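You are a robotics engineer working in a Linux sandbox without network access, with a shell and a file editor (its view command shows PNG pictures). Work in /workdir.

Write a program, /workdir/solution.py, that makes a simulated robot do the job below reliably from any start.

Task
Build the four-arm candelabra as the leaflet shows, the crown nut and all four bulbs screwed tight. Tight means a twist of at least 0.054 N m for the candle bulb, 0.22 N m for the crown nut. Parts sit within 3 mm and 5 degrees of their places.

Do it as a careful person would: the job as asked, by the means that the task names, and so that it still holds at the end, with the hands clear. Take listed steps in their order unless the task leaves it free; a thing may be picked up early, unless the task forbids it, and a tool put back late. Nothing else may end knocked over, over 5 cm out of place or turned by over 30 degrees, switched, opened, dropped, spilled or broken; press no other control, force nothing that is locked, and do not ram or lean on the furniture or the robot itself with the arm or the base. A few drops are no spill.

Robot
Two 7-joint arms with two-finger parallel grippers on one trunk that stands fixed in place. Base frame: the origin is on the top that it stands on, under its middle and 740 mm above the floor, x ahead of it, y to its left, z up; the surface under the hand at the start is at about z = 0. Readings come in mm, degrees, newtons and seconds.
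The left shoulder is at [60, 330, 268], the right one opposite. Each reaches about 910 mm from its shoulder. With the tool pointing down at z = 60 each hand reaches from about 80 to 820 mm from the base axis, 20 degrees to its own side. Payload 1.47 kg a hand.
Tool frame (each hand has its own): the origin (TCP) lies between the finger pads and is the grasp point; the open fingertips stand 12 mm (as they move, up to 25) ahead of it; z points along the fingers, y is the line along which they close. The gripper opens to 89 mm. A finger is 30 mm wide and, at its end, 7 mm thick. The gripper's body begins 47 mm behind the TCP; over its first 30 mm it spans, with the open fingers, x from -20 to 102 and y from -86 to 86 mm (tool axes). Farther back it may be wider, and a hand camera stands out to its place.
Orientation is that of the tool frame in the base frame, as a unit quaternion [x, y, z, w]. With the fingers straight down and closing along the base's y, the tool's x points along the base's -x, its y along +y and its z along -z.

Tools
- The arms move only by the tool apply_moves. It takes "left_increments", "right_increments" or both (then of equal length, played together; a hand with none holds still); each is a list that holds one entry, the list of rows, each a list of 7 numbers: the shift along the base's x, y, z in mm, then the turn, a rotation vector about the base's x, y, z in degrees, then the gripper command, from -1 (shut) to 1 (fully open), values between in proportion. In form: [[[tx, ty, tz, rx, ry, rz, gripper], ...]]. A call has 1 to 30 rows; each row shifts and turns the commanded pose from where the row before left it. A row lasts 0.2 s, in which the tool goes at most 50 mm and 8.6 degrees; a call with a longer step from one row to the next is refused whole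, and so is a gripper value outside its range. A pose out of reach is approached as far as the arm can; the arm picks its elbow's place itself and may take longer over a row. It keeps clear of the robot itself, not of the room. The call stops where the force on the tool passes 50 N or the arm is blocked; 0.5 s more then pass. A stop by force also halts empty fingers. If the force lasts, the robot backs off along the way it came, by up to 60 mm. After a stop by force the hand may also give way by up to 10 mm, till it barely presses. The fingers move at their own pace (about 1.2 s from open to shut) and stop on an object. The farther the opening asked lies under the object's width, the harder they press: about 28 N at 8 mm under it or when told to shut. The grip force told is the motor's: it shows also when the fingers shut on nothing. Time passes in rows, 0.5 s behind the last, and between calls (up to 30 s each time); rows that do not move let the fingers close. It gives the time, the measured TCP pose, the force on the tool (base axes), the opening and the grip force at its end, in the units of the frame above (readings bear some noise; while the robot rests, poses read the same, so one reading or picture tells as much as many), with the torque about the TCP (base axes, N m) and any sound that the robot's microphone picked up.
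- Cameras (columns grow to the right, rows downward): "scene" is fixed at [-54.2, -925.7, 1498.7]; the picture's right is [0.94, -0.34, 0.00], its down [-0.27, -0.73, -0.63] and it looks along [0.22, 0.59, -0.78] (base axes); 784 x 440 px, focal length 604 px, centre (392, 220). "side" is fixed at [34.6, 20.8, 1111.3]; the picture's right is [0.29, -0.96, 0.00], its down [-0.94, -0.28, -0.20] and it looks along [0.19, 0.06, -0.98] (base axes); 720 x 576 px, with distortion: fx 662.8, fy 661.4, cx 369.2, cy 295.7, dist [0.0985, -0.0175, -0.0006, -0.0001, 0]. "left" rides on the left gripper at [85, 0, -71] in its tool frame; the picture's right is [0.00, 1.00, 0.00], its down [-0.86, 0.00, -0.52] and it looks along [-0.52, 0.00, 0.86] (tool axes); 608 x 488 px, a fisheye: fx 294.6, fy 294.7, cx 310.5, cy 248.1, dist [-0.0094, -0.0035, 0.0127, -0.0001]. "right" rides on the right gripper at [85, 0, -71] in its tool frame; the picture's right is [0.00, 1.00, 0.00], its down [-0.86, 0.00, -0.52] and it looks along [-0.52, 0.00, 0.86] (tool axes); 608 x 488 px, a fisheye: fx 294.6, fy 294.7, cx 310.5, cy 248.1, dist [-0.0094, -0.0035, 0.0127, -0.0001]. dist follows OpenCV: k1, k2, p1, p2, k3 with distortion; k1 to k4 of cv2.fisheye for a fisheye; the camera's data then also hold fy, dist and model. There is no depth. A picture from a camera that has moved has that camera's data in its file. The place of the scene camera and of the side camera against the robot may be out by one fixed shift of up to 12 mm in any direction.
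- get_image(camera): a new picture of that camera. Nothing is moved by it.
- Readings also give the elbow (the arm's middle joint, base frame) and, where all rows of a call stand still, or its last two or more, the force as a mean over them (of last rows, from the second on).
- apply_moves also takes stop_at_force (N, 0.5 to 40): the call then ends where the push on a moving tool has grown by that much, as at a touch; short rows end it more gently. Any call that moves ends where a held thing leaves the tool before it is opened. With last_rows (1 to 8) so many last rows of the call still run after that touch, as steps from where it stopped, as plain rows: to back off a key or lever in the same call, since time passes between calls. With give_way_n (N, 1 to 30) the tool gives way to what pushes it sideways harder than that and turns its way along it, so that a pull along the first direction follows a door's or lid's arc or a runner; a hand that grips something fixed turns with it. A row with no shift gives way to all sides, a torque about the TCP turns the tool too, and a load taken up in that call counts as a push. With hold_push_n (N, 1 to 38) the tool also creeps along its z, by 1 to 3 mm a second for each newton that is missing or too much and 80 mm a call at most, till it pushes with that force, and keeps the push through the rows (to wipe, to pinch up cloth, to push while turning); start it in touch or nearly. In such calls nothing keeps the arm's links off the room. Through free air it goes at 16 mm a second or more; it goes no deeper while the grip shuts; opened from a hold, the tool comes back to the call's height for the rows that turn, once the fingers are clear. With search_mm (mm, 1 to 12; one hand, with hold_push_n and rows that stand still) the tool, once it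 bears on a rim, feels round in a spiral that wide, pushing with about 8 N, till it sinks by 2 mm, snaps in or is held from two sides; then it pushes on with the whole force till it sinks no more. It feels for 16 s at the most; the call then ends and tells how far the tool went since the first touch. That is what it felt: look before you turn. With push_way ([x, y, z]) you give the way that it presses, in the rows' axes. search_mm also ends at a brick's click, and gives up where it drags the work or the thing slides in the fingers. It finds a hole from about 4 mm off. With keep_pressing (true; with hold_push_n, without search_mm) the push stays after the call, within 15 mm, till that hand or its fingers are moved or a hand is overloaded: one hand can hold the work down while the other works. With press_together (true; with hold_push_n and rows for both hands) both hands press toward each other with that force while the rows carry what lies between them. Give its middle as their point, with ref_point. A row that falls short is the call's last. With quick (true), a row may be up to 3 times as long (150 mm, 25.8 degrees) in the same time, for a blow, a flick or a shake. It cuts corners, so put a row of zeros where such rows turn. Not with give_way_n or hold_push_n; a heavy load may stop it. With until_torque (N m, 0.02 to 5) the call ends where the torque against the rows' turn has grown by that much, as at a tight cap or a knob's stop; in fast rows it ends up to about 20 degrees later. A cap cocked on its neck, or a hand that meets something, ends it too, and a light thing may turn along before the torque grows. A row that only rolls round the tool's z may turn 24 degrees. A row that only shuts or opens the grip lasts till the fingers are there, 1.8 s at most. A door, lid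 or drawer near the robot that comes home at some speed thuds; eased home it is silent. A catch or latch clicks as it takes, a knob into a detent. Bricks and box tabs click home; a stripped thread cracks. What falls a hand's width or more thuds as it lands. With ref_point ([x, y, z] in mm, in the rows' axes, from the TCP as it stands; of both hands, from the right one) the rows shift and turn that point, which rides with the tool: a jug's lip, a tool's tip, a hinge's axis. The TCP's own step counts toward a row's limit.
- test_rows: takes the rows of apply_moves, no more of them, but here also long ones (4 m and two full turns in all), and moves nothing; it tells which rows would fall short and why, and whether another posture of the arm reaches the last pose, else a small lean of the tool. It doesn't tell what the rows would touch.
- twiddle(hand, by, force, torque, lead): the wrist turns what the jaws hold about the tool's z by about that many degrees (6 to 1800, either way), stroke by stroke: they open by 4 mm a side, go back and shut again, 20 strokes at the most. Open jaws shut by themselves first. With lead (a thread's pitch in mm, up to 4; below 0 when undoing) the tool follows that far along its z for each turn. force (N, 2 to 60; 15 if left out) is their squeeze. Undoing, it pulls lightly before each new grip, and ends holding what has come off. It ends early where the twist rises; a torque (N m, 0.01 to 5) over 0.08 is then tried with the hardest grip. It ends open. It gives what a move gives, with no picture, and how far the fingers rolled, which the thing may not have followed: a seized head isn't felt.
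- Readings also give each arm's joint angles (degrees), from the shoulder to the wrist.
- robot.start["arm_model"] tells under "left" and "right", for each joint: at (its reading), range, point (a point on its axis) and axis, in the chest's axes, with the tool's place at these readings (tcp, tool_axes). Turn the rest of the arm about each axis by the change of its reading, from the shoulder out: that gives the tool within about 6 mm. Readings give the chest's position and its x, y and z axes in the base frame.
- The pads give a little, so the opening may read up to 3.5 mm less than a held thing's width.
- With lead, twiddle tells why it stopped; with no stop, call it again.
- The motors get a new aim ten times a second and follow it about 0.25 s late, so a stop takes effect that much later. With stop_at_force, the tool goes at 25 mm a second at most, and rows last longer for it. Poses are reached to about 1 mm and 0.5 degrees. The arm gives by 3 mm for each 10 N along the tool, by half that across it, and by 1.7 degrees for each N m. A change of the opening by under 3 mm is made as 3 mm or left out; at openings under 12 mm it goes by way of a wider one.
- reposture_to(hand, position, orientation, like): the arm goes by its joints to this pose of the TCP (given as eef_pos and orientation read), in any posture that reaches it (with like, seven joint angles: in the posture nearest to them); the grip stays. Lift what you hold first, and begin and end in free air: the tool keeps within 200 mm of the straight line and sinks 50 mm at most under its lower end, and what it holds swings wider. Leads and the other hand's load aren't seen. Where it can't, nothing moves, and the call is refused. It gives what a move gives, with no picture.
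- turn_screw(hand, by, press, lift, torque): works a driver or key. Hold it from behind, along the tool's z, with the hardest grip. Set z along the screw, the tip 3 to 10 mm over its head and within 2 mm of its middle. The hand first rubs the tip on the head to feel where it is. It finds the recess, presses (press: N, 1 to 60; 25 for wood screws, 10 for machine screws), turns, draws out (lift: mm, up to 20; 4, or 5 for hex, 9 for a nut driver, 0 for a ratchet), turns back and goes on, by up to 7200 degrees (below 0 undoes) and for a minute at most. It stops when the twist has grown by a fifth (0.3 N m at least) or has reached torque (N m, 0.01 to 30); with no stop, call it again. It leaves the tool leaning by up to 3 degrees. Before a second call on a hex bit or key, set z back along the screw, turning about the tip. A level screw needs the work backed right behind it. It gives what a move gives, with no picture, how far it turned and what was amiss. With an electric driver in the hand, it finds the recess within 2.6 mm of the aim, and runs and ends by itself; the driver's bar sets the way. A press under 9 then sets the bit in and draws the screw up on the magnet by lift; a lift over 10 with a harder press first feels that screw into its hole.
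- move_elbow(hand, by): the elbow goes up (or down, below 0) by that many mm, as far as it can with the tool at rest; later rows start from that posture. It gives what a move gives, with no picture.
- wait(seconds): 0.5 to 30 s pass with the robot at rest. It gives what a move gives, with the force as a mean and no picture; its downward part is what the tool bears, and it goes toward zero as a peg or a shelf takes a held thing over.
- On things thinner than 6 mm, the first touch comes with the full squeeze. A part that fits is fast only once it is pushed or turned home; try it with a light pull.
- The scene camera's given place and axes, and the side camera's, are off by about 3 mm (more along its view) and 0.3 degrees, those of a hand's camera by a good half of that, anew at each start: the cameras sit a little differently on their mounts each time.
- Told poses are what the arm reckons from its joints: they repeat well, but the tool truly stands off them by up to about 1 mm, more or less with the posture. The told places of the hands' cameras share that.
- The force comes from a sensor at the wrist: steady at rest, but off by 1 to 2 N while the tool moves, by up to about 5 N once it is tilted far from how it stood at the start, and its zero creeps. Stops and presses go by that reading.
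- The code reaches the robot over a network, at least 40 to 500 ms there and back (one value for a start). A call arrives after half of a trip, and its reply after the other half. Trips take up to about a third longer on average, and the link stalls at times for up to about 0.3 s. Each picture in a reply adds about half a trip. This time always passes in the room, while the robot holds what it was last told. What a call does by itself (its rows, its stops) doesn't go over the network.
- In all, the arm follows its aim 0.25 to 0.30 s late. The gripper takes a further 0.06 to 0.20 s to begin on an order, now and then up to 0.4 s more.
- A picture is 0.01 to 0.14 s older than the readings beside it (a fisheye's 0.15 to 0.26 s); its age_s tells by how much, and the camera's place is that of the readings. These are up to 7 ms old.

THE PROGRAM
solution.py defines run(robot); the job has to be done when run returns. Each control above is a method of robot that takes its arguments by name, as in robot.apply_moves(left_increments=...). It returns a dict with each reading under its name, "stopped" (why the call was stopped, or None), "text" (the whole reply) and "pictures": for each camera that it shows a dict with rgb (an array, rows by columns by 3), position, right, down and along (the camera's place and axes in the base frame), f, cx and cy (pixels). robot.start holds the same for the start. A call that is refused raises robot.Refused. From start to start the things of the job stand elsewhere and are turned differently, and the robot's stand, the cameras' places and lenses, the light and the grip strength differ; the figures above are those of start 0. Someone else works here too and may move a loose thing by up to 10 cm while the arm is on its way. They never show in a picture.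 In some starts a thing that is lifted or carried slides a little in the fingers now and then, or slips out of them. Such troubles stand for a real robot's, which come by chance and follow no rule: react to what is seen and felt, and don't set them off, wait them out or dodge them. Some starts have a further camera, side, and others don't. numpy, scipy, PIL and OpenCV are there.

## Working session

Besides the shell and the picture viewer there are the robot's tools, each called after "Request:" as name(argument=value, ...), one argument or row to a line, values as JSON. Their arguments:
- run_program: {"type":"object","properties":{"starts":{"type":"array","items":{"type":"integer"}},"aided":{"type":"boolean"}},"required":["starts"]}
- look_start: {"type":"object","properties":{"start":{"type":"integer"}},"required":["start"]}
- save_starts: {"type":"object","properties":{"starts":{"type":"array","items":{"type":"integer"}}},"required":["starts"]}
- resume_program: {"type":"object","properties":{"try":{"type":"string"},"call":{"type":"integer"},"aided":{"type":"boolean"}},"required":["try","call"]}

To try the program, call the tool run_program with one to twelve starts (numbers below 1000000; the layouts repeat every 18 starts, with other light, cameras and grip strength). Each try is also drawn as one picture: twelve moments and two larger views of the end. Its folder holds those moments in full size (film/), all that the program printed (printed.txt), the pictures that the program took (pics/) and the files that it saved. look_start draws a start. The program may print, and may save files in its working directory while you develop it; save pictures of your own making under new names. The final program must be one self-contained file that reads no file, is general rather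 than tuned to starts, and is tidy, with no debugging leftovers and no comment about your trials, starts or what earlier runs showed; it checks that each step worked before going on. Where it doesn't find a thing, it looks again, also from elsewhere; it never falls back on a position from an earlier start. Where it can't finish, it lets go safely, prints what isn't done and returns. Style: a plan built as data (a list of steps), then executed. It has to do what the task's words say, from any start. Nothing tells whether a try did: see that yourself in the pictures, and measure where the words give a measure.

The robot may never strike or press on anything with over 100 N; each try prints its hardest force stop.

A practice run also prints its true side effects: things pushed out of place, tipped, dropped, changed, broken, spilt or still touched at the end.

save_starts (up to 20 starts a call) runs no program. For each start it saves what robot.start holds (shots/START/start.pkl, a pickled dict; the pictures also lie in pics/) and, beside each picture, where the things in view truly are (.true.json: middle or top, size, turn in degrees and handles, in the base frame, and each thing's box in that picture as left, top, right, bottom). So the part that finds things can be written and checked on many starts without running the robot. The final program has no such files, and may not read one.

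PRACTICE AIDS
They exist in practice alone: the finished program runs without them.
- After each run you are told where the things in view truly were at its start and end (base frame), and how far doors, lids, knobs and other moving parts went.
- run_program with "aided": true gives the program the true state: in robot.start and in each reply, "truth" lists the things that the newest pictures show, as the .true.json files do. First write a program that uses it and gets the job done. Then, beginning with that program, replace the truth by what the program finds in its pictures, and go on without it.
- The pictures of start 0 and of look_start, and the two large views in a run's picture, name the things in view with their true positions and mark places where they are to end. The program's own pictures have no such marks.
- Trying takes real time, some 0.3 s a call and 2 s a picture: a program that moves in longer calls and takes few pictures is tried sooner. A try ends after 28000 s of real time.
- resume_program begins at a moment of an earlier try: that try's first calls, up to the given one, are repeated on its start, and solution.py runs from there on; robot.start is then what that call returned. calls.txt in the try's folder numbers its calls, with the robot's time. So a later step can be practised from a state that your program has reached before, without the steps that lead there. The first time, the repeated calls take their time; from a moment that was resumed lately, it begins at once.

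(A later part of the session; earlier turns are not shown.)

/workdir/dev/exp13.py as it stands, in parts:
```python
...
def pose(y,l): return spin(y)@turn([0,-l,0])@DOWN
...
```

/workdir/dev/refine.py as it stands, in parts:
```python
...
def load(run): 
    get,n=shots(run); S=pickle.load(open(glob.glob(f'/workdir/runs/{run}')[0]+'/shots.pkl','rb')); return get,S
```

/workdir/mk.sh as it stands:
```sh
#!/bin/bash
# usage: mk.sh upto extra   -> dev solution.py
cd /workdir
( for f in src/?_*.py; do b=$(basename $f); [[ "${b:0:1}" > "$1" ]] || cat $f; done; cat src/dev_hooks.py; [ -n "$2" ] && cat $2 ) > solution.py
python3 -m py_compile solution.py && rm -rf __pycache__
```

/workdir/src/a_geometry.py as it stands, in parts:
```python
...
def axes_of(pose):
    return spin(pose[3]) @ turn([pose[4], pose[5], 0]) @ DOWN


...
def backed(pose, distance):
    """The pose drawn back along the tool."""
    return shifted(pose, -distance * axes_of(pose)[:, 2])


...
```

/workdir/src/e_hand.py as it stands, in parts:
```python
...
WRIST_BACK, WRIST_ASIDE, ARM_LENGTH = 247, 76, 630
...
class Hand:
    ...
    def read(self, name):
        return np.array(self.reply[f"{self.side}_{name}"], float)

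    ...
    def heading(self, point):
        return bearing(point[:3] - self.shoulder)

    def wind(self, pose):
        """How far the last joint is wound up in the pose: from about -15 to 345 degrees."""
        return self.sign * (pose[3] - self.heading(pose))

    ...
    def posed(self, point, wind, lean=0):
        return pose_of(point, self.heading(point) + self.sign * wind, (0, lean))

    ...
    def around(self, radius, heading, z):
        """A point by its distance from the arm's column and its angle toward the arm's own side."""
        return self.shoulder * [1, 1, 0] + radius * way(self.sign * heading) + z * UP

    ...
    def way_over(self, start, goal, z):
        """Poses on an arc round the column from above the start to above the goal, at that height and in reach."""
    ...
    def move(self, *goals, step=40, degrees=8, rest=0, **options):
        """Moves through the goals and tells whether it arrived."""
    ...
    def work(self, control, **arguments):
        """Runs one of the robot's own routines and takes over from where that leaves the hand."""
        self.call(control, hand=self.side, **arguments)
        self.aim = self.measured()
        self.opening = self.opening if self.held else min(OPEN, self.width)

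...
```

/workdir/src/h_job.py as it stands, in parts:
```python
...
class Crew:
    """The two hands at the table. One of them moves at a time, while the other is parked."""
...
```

```bash
cd /workdir; cat src/h_job.py; cat src/dev_hooks.py
```

```text
# ---------------------------------------------------------------- moving about and looking

LOOKOUTS = [(300, 60), (330, 15), (500, 5), (470, -30), (290, -20), (290, -55)]
CLOSE_UPS = [(40, 80, 150), (130, 20, 170), (220, 80, 190), (310, 50, 150), (175, 60, 230)]


class Crew:
    """The two hands at the table. One of them moves at a time, while the other is parked."""

    def __init__(self, robot):
        self.cell = Cell(robot.start)
        self.planner = Planner(self.cell)
        self.hands = Hand(robot, "left"), Hand(robot, "right")
        self.winds = itertools.cycle((90, 200, 20, 290))

    def other(self, hand):
        return self.hands[hand is self.hands[0]]

    def travel(self, hand, goal, *then):
        """Goes to the goal if the arm can get there and on through the other poses, and tells whether it did."""
        route = self.planner.route(hand, self.other(hand), goal)
        trouble = hand.shortfall([*route, goal, *then]) if route else "no way"
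        if trouble and "another posture" not in trouble or not hand.move(*route):
            return False
        hand.raise_elbow()
        return not (trouble and hand.shortfall([goal, *then])) and hand.move(goal, rest=2)

    def reach(self, hand, *poses):
        self.park(self.other(hand))
        return self.travel(hand, *poses)

    def park(self, hand):
        if hand.parked:
            return
        wind, obstacles = np.clip(hand.wind(hand.aim), 30, 300), self.cell.obstacles()
        poses = [hand.posed(hand.around(280, heading, HIGH), wind) for heading in range(40, -50, -15)]
        poses.sort(key=lambda pose: self.planner.risk(obstacles, hand.body, [pose], 30))
        if not any(self.travel(hand, pose) for pose in poses):
            raise Failed(f"the {hand.side} hand could not get out of the way")
        hand.parked = True

    def withdraw(self, hand):
        """Leaves the things by the way that the hand came in; what has stuck fast is left where it is."""
        if hand.refuge is not None:
            if hand.held and not hand.move(shifted(hand.aim, 25 * UP), step=3, stop_at_force=8):
                hand.held = None
            if not hand.held:
                hand.grip(max(hand.opening, hand.width + SPARE))
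            refuge, hand.refuge = hand.refuge, None
            hand.go(np.r_[refuge, hand.aim[3:]], step=15)

    def looks(self, hand, poses):
        views, obstacles = [], self.cell.obstacles()
        hand.grip(OPEN)
        for pose in poses:
            if hand.strain(pose) < np.inf and self.cell.clearance(obstacles, hand.body, risen(pose)) > 15:
                if self.reach(hand, pose):
                    views.append(hand.look())
        return views

    def look_round(self, hands):
        wind = next(self.winds)
        return [view for hand in sorted(hands, key=lambda hand: hand.parked)
                for view in self.looks(hand, [hand.posed(hand.around(*spot, HIGH), wind, 20) for spot in LOOKOUTS])]

    def look_at(self, hand, point):
        poses = [(hand.posed(point + z * UP, wind), aside) for wind, aside, z in CLOSE_UPS]
        return self.looks(hand, [shifted(pose, aside * way(pose[3])) for pose, aside in poses])

    def calibrate(self, hand, views):
        """Corrects the hand's camera and measures the bare stand with it; far views fill in for close ones."""
        close, before = self.look_at(hand, self.cell.stand.p), hand.mount.copy()
        close += [view for view in views if view.mount is hand.mount and len(close) < 3]
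        stand = standing(self.cell.stand.p * [1, 1, 0], socket_yaw(close, self.cell.stand))
        stand, found = calibrate(close, hand.mount, stand) if close else (None, 0)
        say("CALIBRATED", hand.side, len(close), found, hand.mount, stand.p, stand.yaw)  #DEV
        if found < 0.55:
            hand.mount[:] = before
            return False
        self.cell.stand = stand
        return True

    def find_parts(self, views):
        cell = self.cell
        cell.loose = [thing for thing in cell.loose if cell.measure(views, thing) > SURE]
        for shape in filter(cell.missing, HANDLING):
            cell.search(views, shape)

    def survey(self):
        """Finds the stand and, with empty hands, all else; it looks from further places while anything is missing."""
        cell, free = self.cell, [hand for hand in self.hands if not hand.held]
        unsure = [] if cell.fitted else free
        for _ in range(3):
            views = self.look_round(free)
            if not views or not cell.find_stand(views):
                continue
            if len(free) == 2:
                cell.find_furniture(views)
            unsure = [hand for hand in sorted(unsure, key=lambda hand: hand.parked) if not self.calibrate(hand, views)]
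            if len(free) == 2:
                self.find_parts(views)
            say("SURVEY", [(t.shape.name, t.middle, round(t.frame.yaw)) for t in cell.things()])  #DEV
            if not unsure and (len(free) < 2 or not any(map(cell.missing, HANDLING))):
                return
        if cell.stand is None:
            raise Failed("the stand was not found")

    def show(self, hand):
        """Holds the part out to the other hand's camera, which sees from the side how it lies between the fingers."""
        other = self.other(hand)
        other.grip(0)
        for x, z in itertools.product((300, 240, 360), (270, 300)):
            shown = hand.pose_for(frame_of(pose_of([x, 30 * hand.sign, z], 0, (-45 * hand.sign, 0))))
            eyes = [other.pose_for(frame_of(pose_of(shown[:3] + [0, -gap * hand.sign, 60], 0, (15 * hand.sign, 0))))
                    for gap in (140, 175, 210)]
            if self.reach(hand, shown) and any(self.travel(other, eye) for eye in eyes):
                return hand.remeasure(other.look())
        raise Failed(f"the {hand.held.shape.name} could not be shown to the other hand")


# ---------------------------------------------------------------- the job

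POKES = [np.zeros(3), *(1.2 * way(np.arange(0, 360, 90))), *(2.2 * way(np.arange(45, 405, 60)))]


class Job(Crew):
    """screwing is the hand that is still on a part which it has started on its thread, with the part's place."""

    def __init__(self, robot):
        super().__init__(robot)
        self.tight, self.screwing = set(), None

    # taking

    def close_on(self, hand, pose, width):
        """Goes in along the tool to the pose and grips what is there."""
        hand.refuge = hand.aim[:3]
        hand.move(pose, step=5, rest=2, stop_at_force=6)
        if length(hand.measured()[:3] - pose[:3]) > 3.5:
            raise Failed("the fingers met something on their way in")
        hand.grip(0)
        if abs(hand.width + 0.5 - width) > 3.5:
            raise Failed("the fingers did not close on the part")

    def go_for(self, shape):
        """Brings a hand to above a loose part that it can take."""
        things = [thing for thing in self.cell.loose if thing.shape is shape]
        for cost, (hand, thing, held, pose) in varied(self.planner.grasps(self.hands, things)):
            say("TAKE", shape.name, hand.side, thing.middle, pose, cost)  #DEV
            self.park(self.other(hand))
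            seats = [option[-1] for _, option in varied(self.planner.placements(hand, held), 5)]
            troubles = (hand.shortfall([*hand.way_over(hand.aim, seat, 280), seat]) for seat in seats)
            if seats and all(trouble and "another posture" not in trouble for trouble in troubles):
                continue
            hand.grip(held.grip.width + SPARE)
            if self.reach(hand, backed(pose, HOVER), pose):
                return hand, thing, held, pose, bool(seats)
        raise Failed(f"no {shape.name} is in reach" if things else f"no {shape.name} was found")

    def take(self, shape):
        hand, thing, held, pose, direct = self.go_for(shape)
        hold = thing.frame.inverse() @ frame_of(pose)
        for distance in (HOVER, NEAR):
            if distance != HOVER:
                hand.go(backed(pose, distance), step=20, rest=2)
            found = self.cell.measure([hand.look()], thing)
            say("   MEASURE", found, thing.frame.p, turn_of(thing.frame.R))  #DEV
            if found < SURE:
                self.cell.doubt(thing)
                raise Failed(f"the {shape.name} is not where it was")
            pose = hand.pose_for(thing.frame @ hold, hand.wind(pose))
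        self.planner.misses.append((hand, pose))
        self.close_on(hand, pose, held.grip.width)
        self.cell.loose.remove(thing)
        frame = frame_of(pose) @ held.frame
        held.frame, held.width = frame_of(hand.measured()).inverse() @ frame, hand.width
        held.frame.p[1] -= held.frame(np.array(held.grip.point))[1]
        held.home = frame if direct and tilt(frame.axis) < 5 else None
        hand.held = held
        lifted = shifted(hand.aim, lift_for(frame) * UP)
        hand.go(lifted, step=6)
        hand.go(backed(lifted, HOVER), step=25, rest=2)
        hand.refuge = None
        hand.look()
        self.planner.misses.pop()
        return hand

    # setting in and down

    def lower(self, hand, seat, pose_at, entry, bottom, enough):
        """Feels the held part past a rim at the entry height down to the bottom, or far enough toward it."""
        shape = hand.held.shape
        pressing = dict(hold_push_n=hand.held.grip.push, push_way=[0, 0, -1])

        def height():
            return (hand.carries().p - seat.p)[2]

        def press():
            before = np.inf
            while bottom + 1.5 < height() < before - 2:
                before = height()
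                hand.move(hand.aim, rest=6, give_way_n=1.5, **pressing)
                say("   PRESSED", hand.carries().p - seat.p)  #DEV

        for poke in POKES[:None if shape is NUT else 3]:
            hand.go(shifted(hand.aim, max(0, entry + 4 - height()) * UP), shifted(pose_at(entry + 4), poke), step=5, rest=1)
            hand.move(shifted(pose_at(bottom - 4), poke), step=1.2, stop_at_force=2.5)
            say("   TOUCH", hand.carries().p - seat.p)  #DEV
            press()
            if height() > enough and shape is not NUT:
                hand.move(hand.aim, rest=2, search_mm=2.5, **pressing)
                say("   SEARCHED", hand.carries().p - seat.p)  #DEV
            if height() < enough:
                return
        hand.held.doubted = True
        raise Failed(f"the {shape.name} did not go in")

    def sight(self, hand, views, shape, place):
        """Adds a view of the seat and gives the seat's frame, unless the candelabra or the held part has moved."""
        views.append(hand.look())
        if hand.held and hand.held.doubted:
            raise Failed(f"the {shape.name} has moved between the fingers")
        if len(views) == 1 and not self.cell.track(views):
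            raise Failed("the candelabra is not where it was")
        return self.cell.sight(views, shape, place)

    def set_in(self, hand):
        shape, handling, views = hand.held.shape, HANDLING[hand.held.shape], []
        if hand.held.doubted:
            self.show(hand)
        for cost, (place, yaw, pose) in varied(self.planner.placements(hand, hand.held)):
            say("SET", shape.name, place, pose, cost)  #DEV
            if self.reach(hand, outlook(pose, handling.entry), pose):
                break
        else:
            self.put_down(hand)
            raise Failed(f"the {shape.name} could not be brought to a seat as it was held")

        def pose_at(height):
            return hand.pose_for(seat @ standing(height * UP, yaw) @ hand.held.frame.inverse(), hand.wind(pose))

        seat = self.sight(hand, views, shape, place)
        hand.go(pose_at(handling.entry + 22), step=20, rest=2)
        hand.refuge = hand.aim[:3]
        seat = self.sight(hand, views, shape, place)
        self.planner.misses.append((hand, pose))
        self.lower(hand, seat, pose_at, handling.entry, handling.thread, handling.entry - 2.2 if handling.pitch else 5)
        self.planner.misses.pop()
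        if handling.pitch and length(hand.aim[4:]) < 3:
            self.start_thread(hand, seat)
            self.screwing = hand, place
        self.cell.fitted[shape, place] = (hand.carries().p - seat.p)[2] if handling.pitch else 0
        opening, hand.held = hand.width + SPARE, None
        if not self.screwing:
            self.let_go(hand, opening, shape, place)

    def let_go(self, hand, opening, shape, place):
        """Opens, draws back and makes sure that the part has stayed on its seat."""
        hand.grip(opening)
        hand.go(backed(hand.aim, 20), step=7)
        hand.go(backed(hand.aim, NEAR - 20), step=20, rest=2)
        hand.refuge = self.screwing = None
        thing, views = self.cell.part(shape, place), [hand.look()]
        motion, found = fit(views, [thing], thing.frame, [2, 2, 2, 0, 0, 0])
        coloured = share(views, motion(thing.skin), shape.colours, 0.8).mean()
        say("   STAYED", shape.name, found, coloured, thing.frame.inverse()(motion(thing.frame.p)))  #DEV
        if found < 0.3:
            del self.cell.fitted[shape, place]
            raise Failed(f"the {shape.name} did not stay on its seat")

    def put_back(self, hand):
        """Returns the held part to where it was taken from."""
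        home, lift = hand.held.home, lift_for(hand.held.home)

        def pose_at(height):
            return hand.pose_for(standing(height * UP) @ home @ hand.held.frame.inverse())

        if hand.held.doubted:
            self.show(hand)
        if self.reach(hand, backed(pose_at(lift), HOVER), pose_at(0)):
            hand.refuge = hand.aim[:3]
            hand.go(pose_at(lift), step=5, stop_at_force=6)
            self.lower(hand, home, pose_at, lift - 6, 0, 5)
            hand.held = None

    def put_down(self, hand):
        """Returns the held part to its place if it can, or else sets it down on free ground."""
        if hand.held.home:
            with contextlib.suppress(Failed):
                self.put_back(hand)
            self.withdraw(hand)
        if hand.held:
            for _, (pose,) in varied(self.planner.asides(hand, self.other(hand))):
                if self.reach(hand, backed(pose, HOVER), pose):
                    hand.refuge = hand.aim[:3]
                    hand.move(shifted(pose, -20 * UP), step=4, stop_at_force=3)
                    hand.held = None
                    return self.withdraw(hand)
            raise Failed(f"there is no free ground for the {hand.held.shape.name}")

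    # screwing

    def stroke(self, hand):
        """Turns clockwise as far as the last joint goes, pressing lightly."""
        stroke = hand.sign * (hand.wind(hand.aim) - MID_WIND) + 150
        hand.move(hand.aim - [0, 0, 0, stroke, 0, 0], degrees=15, hold_push_n=3.5, give_way_n=1.5, until_torque=0.12)

    def start_thread(self, hand, seat):
        self.stroke(hand)
        say("   STROKE", hand.carries().p - seat.p)  #DEV
        if (hand.carries().p - seat.p)[2] > HANDLING[hand.held.shape].thread + 1.3:
            raise Failed(f"the {hand.held.shape.name} did not take its thread")

    def regrasp(self, shape, place):
        width = HANDLING[shape].grips[0].width
        for _, (hand, pose) in self.planner.regrasps(self.hands, self.cell.part(shape, place)):
            hand.grip(width + SPARE)
            if self.reach(hand, backed(pose, NEAR), pose):
                break
        else:
            raise Failed(f"the {shape.name} is out of reach for screwing")
        pose[:2] = self.sight(hand, [], shape, place).p[:2]
        hand.go(backed(pose, NEAR))
        self.close_on(hand, pose, width)
        self.stroke(hand)
        return hand

    def screw(self, hand, shape, place):
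        """Turns stroke by stroke till a fresh grip meets the full twist at once."""
        handling, start = HANDLING[shape], hand.aim[2] - self.cell.fitted[shape, place]
        for _ in range(7):
            hand.work("twiddle", by=1080, lead=handling.pitch, torque=handling.twist)
            self.cell.fitted[shape, place] = hand.aim[2] - start
            say("   TWIDDLED", hand.aim[2] - start, hand.reply["stopped"], hand.reply.get("fingers rolled"))  #DEV
            if "torque asked for" in str(hand.reply["stopped"]) and abs(hand.reply["fingers rolled"]) < 30:
                break
        else:
            raise Failed(f"the {shape.name} did not get tight")
        self.cell.fitted[shape, place] = 0
        opening = handling.grips[0].width + SPARE
        if shape is BULB:
            self.straighten(hand, opening, self.cell.seat(shape, place))
        self.let_go(hand, opening, shape, place)
        self.tight.add((shape, place))

    def straighten(self, hand, opening, seat):
        """Screwing a bulb turns its arm in the socket; shutting the fingers across the bulb's place turns it back."""
        middle = hand.posed(seat.p, MID_WIND)[3]
        yaw = middle + wrap(seat.yaw - middle, 180)
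        hand.grip(opening)
        hand.go(np.r_[hand.aim[:3], yaw, hand.aim[4:]], degrees=15)
        hand.go(pose_of([*seat.p[:2], hand.aim[2]], yaw), rest=1)
        hand.grip(0)

    # steps

    def insert(self, shape, count):
        """Sets parts of a kind in till that many are on the candelabra."""
        while HANDLING[shape].count - len(self.cell.free_places(shape)) < count:
            self.set_in(next((hand for hand in self.hands if hand.held), None) or self.take(shape))

    def tighten(self, shape):
        """Screws down whatever part of that kind is set in and not yet tight."""
        if self.screwing:
            self.screw(self.screwing[0], shape, self.screwing[1])
        for key in [key for key in self.cell.fitted if key[0] is shape and key not in self.tight]:
            self.screw(self.regrasp(*key), *key)

    def recover(self, give_up_part):
        self.screwing = None
        for hand in self.hands:
            self.withdraw(hand)
            if hand.held and give_up_part:
                self.put_down(hand)

    def stand_clear(self):
        for hand in self.hands:
            self.park(hand)


Step = namedtuple("Step", "title action arguments")
PLAN = [
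    Step("find the stand and the parts", Job.survey, ()),
    *[Step(f"set in arm {n}", Job.insert, (ARM, n)) for n in range(1, 5)],
    Step("set on the crown nut", Job.insert, (NUT, 1)),
    Step("screw the crown nut tight", Job.tighten, (NUT,)),
    *[Step(f"set on drip cup {n}", Job.insert, (CUP, n)) for n in range(1, 5)],
    *[Step(f"set on sleeve {n}", Job.insert, (SLEEVE, n)) for n in range(1, 5)],
    *[step for n in range(1, 5) for step in (Step(f"set in bulb {n}", Job.insert, (BULB, n)),
                                             Step(f"screw bulb {n} tight", Job.tighten, (BULB,)))],
    Step("take the hands clear", Job.stand_clear, ()),
]
TRIES = 9


def carry_out(job, step):
    """Tries a step several times, looking the table over again after each failure."""
    for attempt in range(TRIES):
        try:
            if attempt:
                job.recover(give_up_part=attempt % 3 == 0)
                job.survey()
            say("STEP", step.title, attempt)  #DEV
            step.action(job, *step.arguments)
            return True
        except Failed as trouble:
            print(f"{step.title}: {trouble}")
            say("FAILED", step.title, trouble)  #DEV
    return False


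def run(robot):
    job = Job(robot)
    for number, step in enumerate(PLAN):
        if not carry_out(job, step):
            with contextlib.suppress(Failed):
                job.recover(give_up_part=True)
                job.stand_clear()
            print("Not done:", "; ".join(step.title for step in PLAN[number:-1]))
            return
    print("The candelabra is built.")
import pickle, time
LOG = open('log.txt', 'w')
np.set_printoptions(suppress=True, precision=1, linewidth=200)
CALLS = [0]; SHOTS = []
def say(*a):
    print(*[round(float(x), 2) if isinstance(x, (float, np.floating)) else x for x in a], file=LOG, flush=True)
def trace(hand, control, arguments):
    r = hand.reply
    extra = {k: v for k, v in r.items() if not k.startswith(('left_', 'right_', 'chest', 'stops so')) and k not in ('text', 'time', 'pictures', 'truth') and v is not None and 'joints allow' not in k and not k.startswith('stopped in')}
    opts = {k: v for k, v in arguments.items() if 'increments' not in k and k != 'hand'}
    say('   .', r['time'], hand.side[0], control[:5], hand.measured(), 'F', hand.read('wrist_force'), 'Mz', float(hand.read('moment')[2]), 'w', float(hand.read('width')), 'j', hand.read('joint angles').round().astype(int), opts or '', str(extra)[:170] if extra else '')
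def keep(hand, view, picture):
    view.tag = len(SHOTS)
    SHOTS.append(dict(side=hand.side, picture={k: v for k, v in picture.items() if k != 'rgb'}, R=view.tool.R, p=view.tool.p.copy(), opening=hand.width, held=hand.held and (hand.held.shape.name, hand.held.frame.R.copy(), hand.held.frame.p.copy()), mount=hand.mount.copy(), time=hand.reply['time']))
    pickle.dump(SHOTS, open('shots.pkl', 'wb'))
    say('   # pic', view.tag)
```

```bash
cd /workdir; ls dev runs | head -120; python3 - <<E
import pickle,glob
s=pickle.load(open(sorted(glob.glob('shots/*/start.pkl'))[0],'rb'))
import pprint
pprint.pprint(s['arm_model'],width=200)
E
cat dev/j.py; cat dev/p2.py
```

```text
dev:
base.py
core.py
dv.py
dv2.py
ed.py
exp10.py
exp11.py
exp12.py
exp13.py
exp14.py
exp15.py
exp16.py
exp9.py
hand0.py
j.py
l1.py
l2.py
lib.py
mont.py
p1.py
p2.py
r1.py
r2.py
refine.py
src_bak_021
src_bak_022
t1.py
t10.py
t11.py
t2.py
t3.py
t4.py
t5.py
t6.py
t7.py
t8.py
t9.py
u1.py
u2.py
u3.py
u4.py
u5.py
u6.py
u7.py
u8.py
u9.py
vis.py

runs:
002_start14
003_start0
004_start0
005_start0
006_start0
007_start0
008_start0
009_start0
010_start0
011_start0
012_start0
013_start0
014_start1
014_start14
014_start17
015_start0
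017_start0
018_start0
019_start0
020_start1
021_start1
021_start2
022_start10
022_start3
022_start4
022_start5
022_start6
022_start7
022_start8
022_start9
023_start9
024_start9
025_start7
025_start8
025_start9
{'left': {'at': [82.37, -41.69, -46.99, 123.72, -29.18, 87.83, -135.06],
          'axis': [[0.0, 0.0, -1.0], [0.9911, 0.1329, 0.0], [0.0884, -0.6592, -0.7467], [0.6035, 0.6318, -0.4864], [-0.7082, 0.7051, 0.0372], [0.7056, 0.7086, 0.0009], [-0.0012, -0.0001, 1.0]],
          'point': [[60.0, 330.0, 0.0], [60.0, 330.0, 0.0], [34.1, 523.2, 218.8], [75.7, 501.8, 242.6], [346.7, 285.2, 297.6], [346.7, 285.2, 297.6], [400.6, 231.6, 200.6]],
          'range': [[-175.0, 175.0], [-116.0, 118.0], [-175.0, 175.0], [-3.0, 181.0], [-175.0, 175.0], [-95.0, 178.0], [-175.0, 175.0]],
          'slides': [False, False, False, False, False, False, False],
          'tcp': [400.8, 231.6, 50.8],
          'tool_axes': [[-1.0, -0.0011, -0.0012], [-0.0011, 1.0, 0.0001], [0.0012, 0.0001, -1.0]]},
 'right': {'at': [43.92, -13.76, -5.57, 113.98, -1.26, 79.63, -141.11],
           'axis': [[0.0, 0.0, 1.0], [-0.6936, 0.7204, 0.0], [-0.1713, -0.1649, 0.9713], [-0.6224, 0.7824, 0.0231], [0.7674, 0.6158, -0.1785], [-0.6256, 0.7801, 0.0014], [0.0002, 0.002, -1.0]],
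           'point': [[60.0, -330.0, 0.0], [60.0, -330.0, 0.0], [9.8, -378.3, 284.6], [49.9, -346.8, 297.1], [324.7, -128.7, 312.1], [324.7, -128.7, 312.1], [384.0, -80.9, 215.2]],
           'range': [[-175.0, 175.0], [-116.0, 118.0], [-175.0, 175.0], [-3.0, 181.0], [-175.0, 175.0], [-95.0, 178.0], [-175.0, 175.0]],
           'slides': [False, False, False, False, False, False, False],
           'tcp': [384.0, -80.6, 65.5],
           'tool_axes': [[-1.0, 0.0029, -0.0002], [0.0029, 1.0, 0.002], [0.0002, 0.002, -1.0]]}}
import sys,re
f,h=sys.argv[1:3]; L=[]
for l in open(f'/workdir/runs/{f}/log.txt'):
    m=re.match(r'   \. ([\d.]+) (\w) (\S+) (\[.*?\]).* j \[(.*?)\]',l)
    if m and m[2]==h: L.append((m[1],m[3],re.sub(' +',' ',m[4]),[int(x) for x in m[5].split()]))
k=next(i for i,x in enumerate(L) if abs(x[3][2])>90)
for x in L[max(0,k-int(sys.argv[3])):k+3]: print(*x)
from dv2 import *
import sys
class FakeRobot:
    class Refused(Exception): pass
    def __init__(s,start): s.start=start
    def wait(s,seconds): return s.start
NAMES={'arm':ARM,'cup':CUP,'sleeve':SLEEVE,'bulb':BULB,'nut':NUT}
def setup(s):
    st=pickle.load(open(f'/workdir/shots/{s}/start.pkl','rb')); c=Cell(st); hands=[Hand(FakeRobot(st),x) for x in('left','right')]
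    T={}
    for f in glob.glob(f'/workdir/shots/{s}/pics/*.true.json'):
        for t in json.load(open(f))['things']: T[tuple(t['centre'])]=t
    for t in T.values():
        C=np.array(t['centre'])*[1,1,0]; n=t['name'].split()[-1]
        if n=='stand': c.stand=standing(C,t['yaw'])
        elif n=='arm':
            y=t['yaw']; c.loose.append(Thing(ARM,standing(C-47.5*way(y),y)@RESTS[ARM]))
        elif n in NAMES: c.loose.append(Thing(NAMES[n],standing(C)@RESTS[NAMES[n]]))
    views=[View(st['pictures'][k]) for k in st['pictures'] if k!='side']
    c.find_furniture(views)
    A=[t for t in c.loose if t.shape is ARM]; B=[t for t in c.loose if t.shape is BULB]
    c.furniture[ARM_RACK]=Thing(ARM_RACK,standing(np.mean([t.frame([45,0,0]*np.ones(3)) for t in A],0)*[1,1,0],A[0].frame.yaw))
    if len(B)==3: B.append(Thing(BULB,standing(2*B[2].frame.p-B[1].frame.p))); c.loose.append(B[-1])
    d=B[1].frame.p-B[0].frame.p
    c.furniture[BULB_RACK]=Thing(BULB_RACK,standing(np.mean([t.frame.p for t in B],0)*[1,1,0],bearing(d)+90))
    return c,hands
def play(c,hands):
    P=Planner(c); out=[]; ok=True
    for h in hands: h.parked=True
    for shape in (ARM,NUT,CUP,SLEEVE,BULB):
        if shape is NUT: c.loose=[t for t in c.loose if t.shape is not NUT]; c.fitted[NUT,0]=0; out.append('N%.1f'%next(P.regrasps(hands,Thing(NUT,c.seat(NUT,0))),[np.inf])[0]); continue
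        for k in range(4):
            things=[t for t in c.loose if t.shape is shape]
            if not things: out.append('?'); c.fitted[shape,c.free_places(shape)[0]]=0; continue
            g=next(P.grasps(hands,things),None)
            if g is None: out.append(shape.name.upper()+'_NOGRASP'); ok=False; c.loose.remove(things[0]); c.fitted[shape,c.free_places(shape)[0]]=0; continue
            cost,(h,th,held,pose)=g; c.loose.remove(th)
            pl=next(P.placements(h,held),None)
            if pl is None: out.append(shape.name.upper()+'_DETOUR'); ok=False; c.fitted[shape,c.free_places(shape)[0]]=0; continue
            c2,(place,tn,p2)=pl
            c.fitted[shape,place]=0
            for x in hands: x.parked=x is not h
            out.append(f'{shape.name[0]}{h.side[0].upper()}{pose[5]:.0f}'+('H' if held.grip.width==18 else ''))
            if shape is BULB and next(P.regrasps(hands,Thing(BULB,c.seat(BULB,place))),None) is None: out[-1]+='_NOSCREW'; ok=False
    return ok,' '.join(out)
if __name__=='__main__':
  for s in sys.argv[1:]:
    t0=time.time(); print(s,*play(*setup(s)),'%.0fs'%(time.time()-t0),flush=True)
```

```bash
cd /workdir; for s in 7 8 9; do echo == $s; grep -c "^   \. " runs/025_start$s/log.txt; grep "^   \. " runs/025_start$s/log.txt | awk '{print $4}' | sort | uniq -c; grep -c "# pic" runs/025_start$s/log.txt; tail -1 runs/025_start$s/log.txt | cut -c1-60; done; for s in 3 4 5 6 10; do echo == $s; grep "^   \. " runs/022_start$s/log.txt | awk '{print $4}' | sort | uniq -c;  grep -c "# pic" runs/022_start$s/log.txt;  tail -1 runs/022_start$s/log.txt | cut -c1-60; done; cat runs/025_start9/printed.txt
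```

```text
== 7
806
    582 apply
    210 move_
     12 twidd
      2 wait
184
   . 2340.9 r apply [ 274.8 -509.7  329.9 -230.6    0.1   -0
== 8
741
    591 apply
    136 move_
     12 twidd
      2 wait
191
   . 2225.3 r apply [ 275.  -509.8  330.1 -206.5    0.1   -0
== 9
1144
    772 apply
    357 move_
     13 twidd
      2 wait
240
   . 3005.1 r apply [ 274.3 -510.   329.6 -229.6   -0.1   -0
== 3
    316 apply
     12 twidd
      2 wait
124
   . 1508.0 l apply [274.4 509.9 329.6 142.6   0.   -0.4] F 
== 4
    339 apply
     12 twidd
      2 wait
138
   . 1600.6 r apply [ 274.1 -509.9  329.7 -275.6   -0.3    0
== 5
    320 apply
     12 twidd
      2 wait
124
   . 1479.3 r apply [ 273.5 -509.7  329.9 -282.8    0.1   -0
== 6
    318 apply
     12 twidd
      2 wait
124
   . 1441.3 l apply [274.2 510.6 330.2 208.7  -0.1   0.3] F 
== 10
    350 apply
     12 twidd
      2 wait
138
   . 1754.3 l apply [274.2 509.6 330.1 203.9  -0.3   0.1] F 
set on the crown nut: the crown nut was not made out between the fingers
set on the crown nut: the crown nut has moved between the fingers
set on drip cup 1: the drip cup was not made out between the fingers
set on drip cup 1: the drip cup has moved between the fingers
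set on drip cup 1: the drip cup was not made out between the fingers
set on drip cup 3: the left hand was held up
set on drip cup 4: the left hand was held up
set in bulb 4: the bulb has moved between the fingers
set in bulb 4: the bulb has moved between the fingers
set in bulb 4: the bulb has moved between the fingers
The candelabra is built.
```

```bash
cd /workdir; python3 dev/j.py 025_start9 l 16; echo;  python3 dev/j.py 025_start7 l 16; echo; python3 dev/j.py 025_start8 l 16; python3 dev/j.py 025_start8 r 16;  python3 dev/j.py 025_start7 r 16; python3 dev/j.py 025_start9 r 16
```

```text
350.7 apply [301.6 44.8 129.9 131.3 -0.7 0.4] [27, -11, 23, 145, 5, 44, -2]
352.1 apply [300.6 44.2 169.9 131.3 -0.7 0.4] [28, -16, 22, 142, 6, 52, -4]
353.6 apply [300.6 44.2 169.8 131.3 -0.7 0.3] [28, -16, 22, 142, 6, 52, -4]
356.9 apply [373.2 395.6 171.4 187.5 0.1 2.3] [-6, -28, -6, 153, -4, 52, -2]
358.1 apply [373.3 395.1 171.3 187.5 0.1 2.3] [-5, -28, -6, 153, -4, 52, -2]
359.9 apply [376.2 394.8 121.5 186.9 0.1 2.2] [-5, -21, -7, 157, -3, 41, -2]
363.4 apply [378.2 395.5 61.4 186.4 -0.1 1.7] [-4, -9, -8, 160, -2, 28, -3]
364.9 apply [378.2 395.5 61.5 186.4 -0.1 1.7] [-4, -9, -8, 160, -2, 28, -4]
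366.5 apply [378.3 395.8 90.3 186.4 -0.1 1.7] [-5, -15, -7, 158, -3, 34, -3]
368.5 apply [374.8 395.6 199.8 186.9 -0.1 2. ] [-5, -29, -6, 149, -4, 58, -2]
375.6 apply [395.5 -12.2 219.2 -33.5 -1. -0.4] [40, 2, 5, 116, 1, 61, -168]
377.0 apply [380.5 -44. 219.4 -49.1 -0.6 -0.4] [-7, 8, 59, 113, -8, 62, -174]
377.9 move_ [380.3 -44.1 219.4 -49.1 -0.5 -0.3] [-7, 8, 59, 113, -8, 62, -174]
378.8 move_ [380.3 -44.1 219.4 -49.1 -0.5 -0.3] [-7, 8, 59, 113, -8, 62, -174]
379.7 move_ [380.3 -44.1 219.4 -49.1 -0.5 -0.3] [-7, 8, 59, 113, -8, 62, -174]
380.9 apply [380.2 -44.4 182.2 -49.1 -0.6 -0.4] [-5, 12, 57, 117, -11, 57, -171]
383.2 apply [340.9 1.3 152.2 -49. -0.7 -0.6] [-51, 9, 101, 132, -11, 50, -171]
385.4 apply [341.1 1.1 134.2 -48.9 -0.9 -1.1] [-41, 12, 91, 134, -16, 46, -168]
387.8 apply [341.3 1.6 126.4 -48.9 -0.9 -1.1] [-38, 21, 89, 134, -27, 48, -159]

375.8 apply [432.4 359.1 61.7 177.3 -0. 1.8] [0, -1, -5, 150, 0, 29, -8]
377.3 apply [432.5 359. 61.8 177.3 -0. 1.8] [0, -1, -5, 150, 0, 29, -8]
379.0 apply [432.6 359.2 89.4 177.3 -0. 1.9] [0, -5, -5, 149, 0, 34, -7]
381.1 apply [428.7 358.3 199.6 177.3 -0. 1.9] [0, -19, -4, 141, -1, 56, -6]
388.3 apply [408.7 -12.8 219.7 -23.2 0.7 -0.3] [33, 4, 12, 113, -2, 62, -157]
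390.1 apply [380.2 -66.8 219.2 -52.1 0.7 -0.3] [12, 10, 42, 109, -8, 63, -175]
391.1 move_ [379.9 -66.9 219.1 -52. 0.7 -0.3] [13, 10, 42, 109, -8, 63, -175]
392.1 move_ [379.9 -66.9 219.1 -52. 0.7 -0.3] [13, 10, 42, 109, -8, 63, -175]
393.1 move_ [379.9 -66.9 219.1 -52. 0.7 -0.3] [13, 10, 42, 109, -8, 63, -175]
394.4 apply [379.6 -66.6 182.3 -52. 0.4 -0.6] [13, 12, 41, 113, -10, 57, -174]
396.8 apply [342.9 -19.7 152.5 -52.1 0.7 -0.6] [-23, 5, 75, 129, -7, 50, -176]
399.2 apply [343.3 -19.3 134. -52.1 1. -0.8] [-19, 9, 72, 130, -13, 47, -171]
401.9 apply [342.7 -20.2 125.1 -52. 0.9 -0.8] [-17, 11, 70, 130, -16, 46, -169]
403.9 apply [342.9 -20.4 109.8 -52. 0.9 -0.5] [-14, 14, 66, 130, -20, 45, -166]
405.6 apply [342.9 -20.2 109.7 -52. 1. -0.4] [-14, 15, 66, 130, -20, 45, -166]
406.9 apply [342.6 -20.1 126.6 -52. 1.1 -1.1] [-18, 11, 70, 131, -16, 46, -169]
408.6 apply [342.1 -20.2 166.8 -52. 1.1 -1.1] [-41, 5, 93, 128, -8, 51, -175]
416.1 apply [274.1 509.8 329.2 69.8 -0.3 -0.2] [-145, 64, 140, 131, -36, 104, -105]
417.6 move_ [274.6 510.9 329.6 69.8 -0.1 -0.2] [-175, 47, 151, 133, -21, 90, -126]
Traceback (most recent call last):
  File "/workdir/dev/j.py", line 6, in <module>
    k=next(i for i,x in enumerate(L) if abs(x[3][2])>90)
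StopIteration
Traceback (most recent call last):
  File "/workdir/dev/j.py", line 6, in <module>
    k=next(i for i,x in enumerate(L) if abs(x[3][2])>90)
StopIteration
Traceback (most recent call last):
  File "/workdir/dev/j.py", line 6, in <module>
    k=next(i for i,x in enumerate(L) if abs(x[3][2])>90)
StopIteration
Traceback (most recent call last):
  File "/workdir/dev/j.py", line 6, in <module>
    k=next(i for i,x in enumerate(L) if abs(x[3][2])>90)
StopIteration
```

```bash
cd /workdir; cp -r src dev/src_bak_025; cat > /tmp/x4.py <<'E'
def run(robot):
    job=Crew(robot); L,R=job.hands
    def rep(h,pose,like=None):
        hd=h.heading(backed(pose,WRIST_BACK))
        like=like or [-h.sign*hd,-15,0,130,0,70,h.wind(pose)-170]
        t=h.reply['time']; j=h.read('joint angles')
        try:
            h.work('reposture_to',position=[float(x) for x in pose[:3]],orientation=[float(x) for x in Rotation.from_matrix(axes_of(pose)).as_quat()],like=[float(x) for x in like])
            print('REP',h.side,j.round(),'->',h.read('joint angles').round(),'like',np.round(like),'dt %.1f'%(h.reply['time']-t),'err',(h.aim-pose).round(1),h.reply['stopped'])
        except Failed as e: print('REFUSED',j.round(),e)
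    def go(h,goal): h.move(*h.way_over(h.aim,goal,goal[2]),goal,rest=2); print('GO',h.side,goal.round(),h.read('joint angles').round())
    go(R,R.posed(R.around(280,40,330),100))
    rep(R,R.aim); print(R.reply['text'])
    for h in (L,R):
        go(h,h.posed(h.around(430,-50,260),100)); rep(h,h.aim)
        go(h,h.posed(h.around(430,-50,260),0)); rep(h,h.aim); rep(h,h.posed(h.aim[:3],30))
        go(h,h.posed(h.around(430,-50,240),0)); go(h,h.posed(h.around(400,-50,230),-8))
        go(h,h.posed(h.around(280,40,330),30)); rep(h,h.aim)
        go(h,h.posed(h.around(430,-50,260),335)); rep(h,h.aim); rep(h,h.posed(h.aim[:3],300))
        go(h,h.posed(h.around(280,-50,260),200,30)); rep(h,h.aim)
        go(h,h.posed(h.around(280,60,260),90,30)); rep(h,h.aim)
        go(h,h.posed(h.around(280,40,330),100)); rep(h,h.aim)
E
./mk.sh z /tmp/x4.py
```

```text
(no output)
```

Request:
run_program(
  starts=[0],
)

```text
start 0: the program ran to its end; ended at 122 s after 42 calls; force stops 0; side effects: none; picture: runs/026_start0/film.png
truly, at the start (base frame, mm): candelabra stand middle [327.0, 80.0, 55.0], turned -72.0 degrees; candelabra arm middle [408.0, 494.0, 54.0], turned 169.0 degrees; enamel drip cup middle [209.0, 514.0, 7.0], turned -101.0 degrees; candle sleeve middle [470.0, 32.0, 19.0], turned -80.0 degrees; candelabra arm middle [396.0, 435.0, 54.0], turned 169.0 degrees; enamel drip cup middle [153.0, 408.0, 7.0], turned -115.0 degrees; candle sleeve middle [340.0, -88.0, 19.0], turned -114.0 degrees; candelabra arm middle [385.0, 377.0, 54.0], turned 169.0 degrees; enamel drip cup middle [140.0, 229.0, 7.0], turned -115.0 degrees; candle sleeve middle [331.0, -194.0, 19.0], turned -91.0 degrees; candelabra arm middle [373.0, 318.0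, 54.0], turned 169.0 degrees; enamel drip cup middle [315.0, 218.0, 7.0], turned -85.0 degrees; candle sleeve middle [239.0, -206.0, 19.0], turned -80.0 degrees; candle bulb middle [448.0, -119.0, 51.0], turned 79.0 degrees; candle bulb middle [437.0, -178.0, 51.0], turned 79.0 degrees; candle bulb middle [426.0, -237.0, 51.0], turned 79.0 degrees
truly, at the end (base frame, mm): candelabra stand middle [327.0, 80.0, 55.0], turned -72.0 degrees; candelabra arm middle [408.0, 494.0, 54.0], turned 169.0 degrees; enamel drip cup middle [209.0, 514.0, 7.0], turned -101.0 degrees; candle sleeve middle [470.0, 32.0, 19.0], turned -80.0 degrees; candelabra arm middle [396.0, 435.0, 54.0], turned 169.0 degrees; enamel drip cup middle [153.0, 408.0, 7.0], turned -115.0 degrees; candle sleeve middle [340.0, -88.0, 19.0], turned -114.0 degrees; candelabra arm middle [385.0, 377.0, 54.0], turned 169.0 degrees; enamel drip cup middle [140.0, 229.0, 7.0], turned -115.0 degrees; candle sleeve middle [331.0, -194.0, 19.0], turned -91.0 degrees; candelabra arm middle [373.0, 318.0, 54.0], turned 169.0 degrees; enamel drip cup middle [315.0, 218.0, 7.0], turned -85.0 degrees; candle sleeve middle [239.0, -206.0, 19.0], turned -80.0 degrees; candle bulb middle [448.0, -119.0, 51.0], turned 79.0 degrees; candle bulb middle [437.0, -178.0, 51.0], turned 79.0 degrees; candle bulb middle [426.0, -237.0, 51.0], turned 79.0 degrees
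5.   0. 130.   0.  70. -70.] dt 1.2 err [ 0.2 -0.1 -0.6  0.  -0.3  0.1] None
GO right [336.  -1. 260. -50.   0.   0.] [  7. -12.  40. 121.   8.  68. -87.]
REP right [  7. -12.  40. 121.   8.  68. -87.] -> [ 54.  -9.  -4. 121.  -1.  67. -79.] like [ 50. -15.   0. 130.   0.  70. -70.] dt 1.9 err [-0.6 -0.  -0.1  0.   0.1  0. ] None
GO right [336.  -1. 260.  50.   0.   0.] [  85.  -10.  -33.  121.   -6.   68. -175.]
REP right [  85.  -10.  -33.  121.   -6.   68. -175.] -> [  85.  -10.  -33.  121.   -6.   68. -175.] like [  50.  -15.    0.  130.    0.   70. -170.] dt 1.0 err [ 0.6 -0.1  0.5  0.  -0.1 -0. ] None
REP right [  85.  -10.  -33.  121.   -6.   68. -175.] -> [  59.   -9.   -9.  121.   -2.   68. -149.] like [  50.  -15.    0.  130.    0.   70. -140.] dt 1.4 err [ 0.1 -0.4 -0.1  0.  -0.1 -0.1] None
GO right [336.  -1. 240.  50.   0.   0.] [  88.  -10.  -36.  123.   -6.   65. -175.]
GO right [317. -24. 230.  58.   0.   0.] [ 100.  -19.  -46.  130.  -15.   64. -175.]
GO right [ 274. -510.  330.  -70.    0.    0.] [  28.  -59.  -38.  131.  -32.  100. -110.]
REP right [  28.  -59.  -38.  131.  -32.  100. -110.] -> [ -25.  -40.  -10.  134.   -7.   86. -142.] like [ -40.  -15.    0.  130.    0.   70. -140.] dt 1.9 err [-0.4  0.4 -0.5  0.2  0.  -0.1] None
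GO right [ 336.   -1.  260. -285.    0.    0.] [-44. -53.  68. 117.  48.  89. 117.]
REP right [-44. -53.  68. 117.  48.  89. 117.] -> [ 54.  -9.  -4. 121.  -0.  68. 156.] like [ 50. -15.   0. 130.   0.  70. 165.] dt 2.8 err [ 0.  -0.3 -1.1 -0.1  0.1  0.1] None
REP right [ 54.  -9.  -4. 121.  -0.  68. 156.] -> [ 55.  -9.  -5. 121.  -1.  68. 120.] like [ 50. -15.   0. 130.   0.  70. 130.] dt 1.6 err [-0.1  0.4 -0.1  0.2  0.   0. ] None
GO right [ 240. -116.  260. -150.    0.   30.] [ 69. -68.  -7. 167. -28.  58.  45.]
REP right [ 69. -68.  -7. 167. -28.  58.  45.] -> [ 68. -68.  -6. 167. -27.  57.  44.] like [ 64. -15.   0. 130.   0.  70.  30.] dt 1.0 err [ 0.4 -0.1  0.3 -0.2 -0.  -0. ] None
GO right [ 200. -572.  260. -150.    0.   30.] [ 12. -96. -55. 142. -41.  96. -46.]
REP right [ 12. -96. -55. 142. -41.  96. -46.] -> [ -58.  -36.  -20.  145.   18.   77. -110.] like [-84. -15.   0. 130.   0.  70. -80.] dt 2.2 err [ 0.4 -0.4 -0.9 -0.1  0.   0.1] None
GO right [ 274. -510.  330. -140.    0.    0.] [-53. -40.   9. 134.   5.  86. -86.]
REP right [-53. -40.   9. 134.   5.  86. -86.] -> [-38. -39.  -1. 134.  -1.  85. -79.] like [-40. -15.   0. 130.   0.  70. -70.] dt 1.2 err [-0.6  0.  -0.3  0.1 -0.2 -0.1] None
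```

```bash
cd /workdir; cat runs/026_start0/printed.txt | cut -c1-260
```

```text
GO right [ 274. -510.  330. -140.    0.    0.] [ -8. -43. -21. 133. -14.  88. -64.]
REP right [ -8. -43. -21. 133. -14.  88. -64.] -> [-38. -39.  -1. 134.  -1.  85. -79.] like [-40. -15.   0. 130.   0.  70. -70.] dt 1.5 err [-0.4  0.3 -0.4  0.1  0.1 -0.2] None
time: 9.0
left_eef_pos: [400.8, 231.8, 318.6]
left_orientation: [-0.001, 1.0, 0.0, 0.001]
left_wrist_force: [-0.2, -0.1, -0.1]
left_moment: [0.02, -0.03, 0.0]
left_width: 88.8
left_grasp_force: 0.1
left_joint angles: [82.3, -41.7, -47.0, 123.7, -29.2, 87.8, -135.1]
left_elbow: [76.1, 502.1, 511.1]
right_eef_pos: [274.1, -509.7, 329.4]
right_orientation: [0.939, 0.343, -0.001, 0.001]
right_wrist_force: [0.2, 0.0, 0.2]
right_moment: [0.0, 0.02, 0.0]
right_width: 88.8
right_grasp_force: 0.1
right_joint angles: [-38.4, -39.2, -1.0, 134.1, -0.8, 85.1, -79.2]
right_elbow: [-54.0, -241.2, 528.0]
chest position: [0.0, -0.0, 267.9]
chest axes: [[1.0, 0.0, 0.0], [0.0, 1.0, 0.0], [0.0, 0.0, 1.0]]
GO left [336.   1. 260.  50.   0.   0.] [ 91. -11. -38. 121.  -7.  68. -74.]
REP left [ 91. -11. -38. 121.  -7.  68. -74.] -> [ 56.  -9.  -6. 121.  -0.  68. -80.] like [ 50. -15.   0. 130.   0.  70. -70.] dt 1.8 err [-0.3 -0.3 -0.3  0.   0.   0.4] None
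GO left [336.   1. 260. -50.   0.   0.] [  84.  -11.  -32.  121.   -6.   68. -175.]
REP left [  84.  -11.  -32.  121.   -6.   68. -175.] -> [  84.  -11.  -32.  121.   -6.   68. -175.] like [  50.  -15.    0.  130.    0.   70. -170.] dt 0.9 err [ 0.5  0.3  0.  -0.  -0.  -0.2] None
REP left [  84.  -11.  -32.  121.   -6.   68. -175.] -> [  59.   -9.   -8.  121.   -1.   68. -149.] like [  50.  -15.    0.  130.    0.   70. -140.] dt 1.4 err [-0.2 -0.1  0.  -0.   0.  -0.1] None
GO left [336.   1. 240. -50.   0.   0.] [  88.  -10.  -36.  124.   -6.   65. -175.]
GO left [317.  24. 230. -58.   0.   0.] [ 100.  -20.  -46.  130.  -16.   65. -175.]
GO left [274. 510. 330.  70.   0.   0.] [  28.  -59.  -38.  131.  -32.  100. -110.]
REP left [  28.  -59.  -38.  131.  -32.  100. -110.] -> [ -25.  -40.  -10.  134.   -6.   86. -142.] like [ -40.  -15.    0.  130.    0.   70. -140.] dt 2.0 err [0.1 0.3 0.  0.1 0.2 0.1] None
GO left [336.   1. 260. 285.   0.   0.] [-45. -53.  69. 117.  48.  89. 116.]
REP left [-45. -53.  69. 117.  48.  89. 116.] -> [ 54.  -9.  -4. 121.  -1.  68. 156.] like [ 50. -15.   0. 130.   0.  70. 165.] dt 2.9 err [-0.  -0.2 -0.6 -0.2  0.1  0. ] None
REP left [ 54.  -9.  -4. 121.  -1.  68. 156.] -> [ 55.  -9.  -5. 121.  -1.  67. 121.] like [ 50. -15.   0. 130.   0.  70. 130.] dt 1.5 err [ 0.2  0.2  0.2 -0.1  0.2  0. ] None
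GO left [240. 116. 260. 150.   0.  30.] [ 70. -68.  -8. 167. -29.  58.  46.]
REP left [ 70. -68.  -8. 167. -29.  58.  46.] -> [ 67. -68.  -6. 167. -26.  57.  44.] like [ 65. -15.   0. 130.   0.  70.  30.] dt 0.9 err [-0.2  0.2 -0.2  0.1 -0.  -0. ] None
GO left [200. 572. 260. 150.   0.  30.] [ 12. -96. -55. 142. -41.  95. -46.]
REP left [ 12. -96. -55. 142. -41.  95. -46.] -> [ -59.  -36.  -20.  145.   18.   78. -110.] like [-84. -15.   0. 130.   0.  70. -80.] dt 2.3 err [-0.1 -0.  -0.6 -0.3  0.1 -0.2] None
GO left [274. 510. 330. 140.   0.   0.] [-53. -40.   9. 134.   6.  85. -87.]
REP left [-53. -40.   9. 134.   6.  85. -87.] -> [-39. -40.  -1. 134.  -0.  85. -80.] like [-40. -15.   0. 130.   0.  70. -70.] dt 1.2 err [ 0.2 -0.1 -0.6  0.  -0.3  0.1] None
GO right [336.  -1. 260. -50.   0.   0.] [  7. -12.  40. 121.   8.  68. -87.]
REP right [  7. -12.  40. 121.   8.  68. -87.] -> [ 54.  -9.  -4. 121.  -1.  67. -79.] like [ 50. -15.   0. 130.   0.  70. -70.] dt 1.9 err [-0.6 -0.  -0.1  0.   0.1  0. ] None
GO right [336.  -1. 260.  50.   0.   0.] [  85.  -10.  -33.  121.   -6.   68. -175.]
REP right [  85.  -10.  -33.  121.   -6.   68. -175.] -> [  85.  -10.  -33.  121.   -6.   68. -175.] like [  50.  -15.    0.  130.    0.   70. -170.] dt 1.0 err [ 0.6 -0.1  0.5  0.  -0.1 -0. ] None
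REP right [  85.  -10.  -33.  121.   -6.   68. -175.] -> [  59.   -9.   -9.  121.   -2.   68. -149.] like [  50.  -15.    0.  130.    0.   70. -140.] dt 1.4 err [ 0.1 -0.4 -0.1  0.  -0.1 -0.1] None
GO right [336.  -1. 240.  50.   0.   0.] [  88.  -10.  -36.  123.   -6.   65. -175.]
GO right [317. -24. 230.  58.   0.   0.] [ 100.  -19.  -46.  130.  -15.   64. -175.]
GO right [ 274. -510.  330.  -70.    0.    0.] [  28.  -59.  -38.  131.  -32.  100. -110.]
REP right [  28.  -59.  -38.  131.  -32.  100. -110.] -> [ -25.  -40.  -10.  134.   -7.   86. -142.] like [ -40.  -15.    0.  130.    0.   70. -140.] dt 1.9 err [-0.4  0.4 -0.5  0.2  0.  -0.1] None
GO right [ 336.   -1.  260. -285.    0.    0.] [-44. -53.  68. 117.  48.  89. 117.]
REP right [-44. -53.  68. 117.  48.  89. 117.] -> [ 54.  -9.  -4. 121.  -0.  68. 156.] like [ 50. -15.   0. 130.   0.  70. 165.] dt 2.8 err [ 0.  -0.3 -1.1 -0.1  0.1  0.1] None
REP right [ 54.  -9.  -4. 121.  -0.  68. 156.] -> [ 55.  -9.  -5. 121.  -1.  68. 120.] like [ 50. -15.   0. 130.   0.  70. 130.] dt 1.6 err [-0.1  0.4 -0.1  0.2  0.   0. ] None
GO right [ 240. -116.  260. -150.    0.   30.] [ 69. -68.  -7. 167. -28.  58.  45.]
REP right [ 69. -68.  -7. 167. -28.  58.  45.] -> [ 68. -68.  -6. 167. -27.  57.  44.] like [ 64. -15.   0. 130.   0.  70.  30.] dt 1.0 err [ 0.4 -0.1  0.3 -0.2 -0.  -0. ] None
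GO right [ 200. -572.  260. -150.    0.   30.] [ 12. -96. -55. 142. -41.  96. -46.]
REP right [ 12. -96. -55. 142. -41.  96. -46.] -> [ -58.  -36.  -20.  145.   18.   77. -110.] like [-84. -15.   0. 130.   0.  70. -80.] dt 2.2 err [ 0.4 -0.4 -0.9 -0.1  0.   0.1] None
GO right [ 274. -510.  330. -140.    0.    0.] [-53. -40.   9. 134.   5.  86. -86.]
REP right [-53. -40.   9. 134.   5.  86. -86.] -> [-38. -39.  -1. 134.  -1.  85. -79.] like [-40. -15.   0. 130.   0.  70. -70.] dt 1.2 err [-0.6  0.  -0.3  0.1 -0.2 -0.1] None
```

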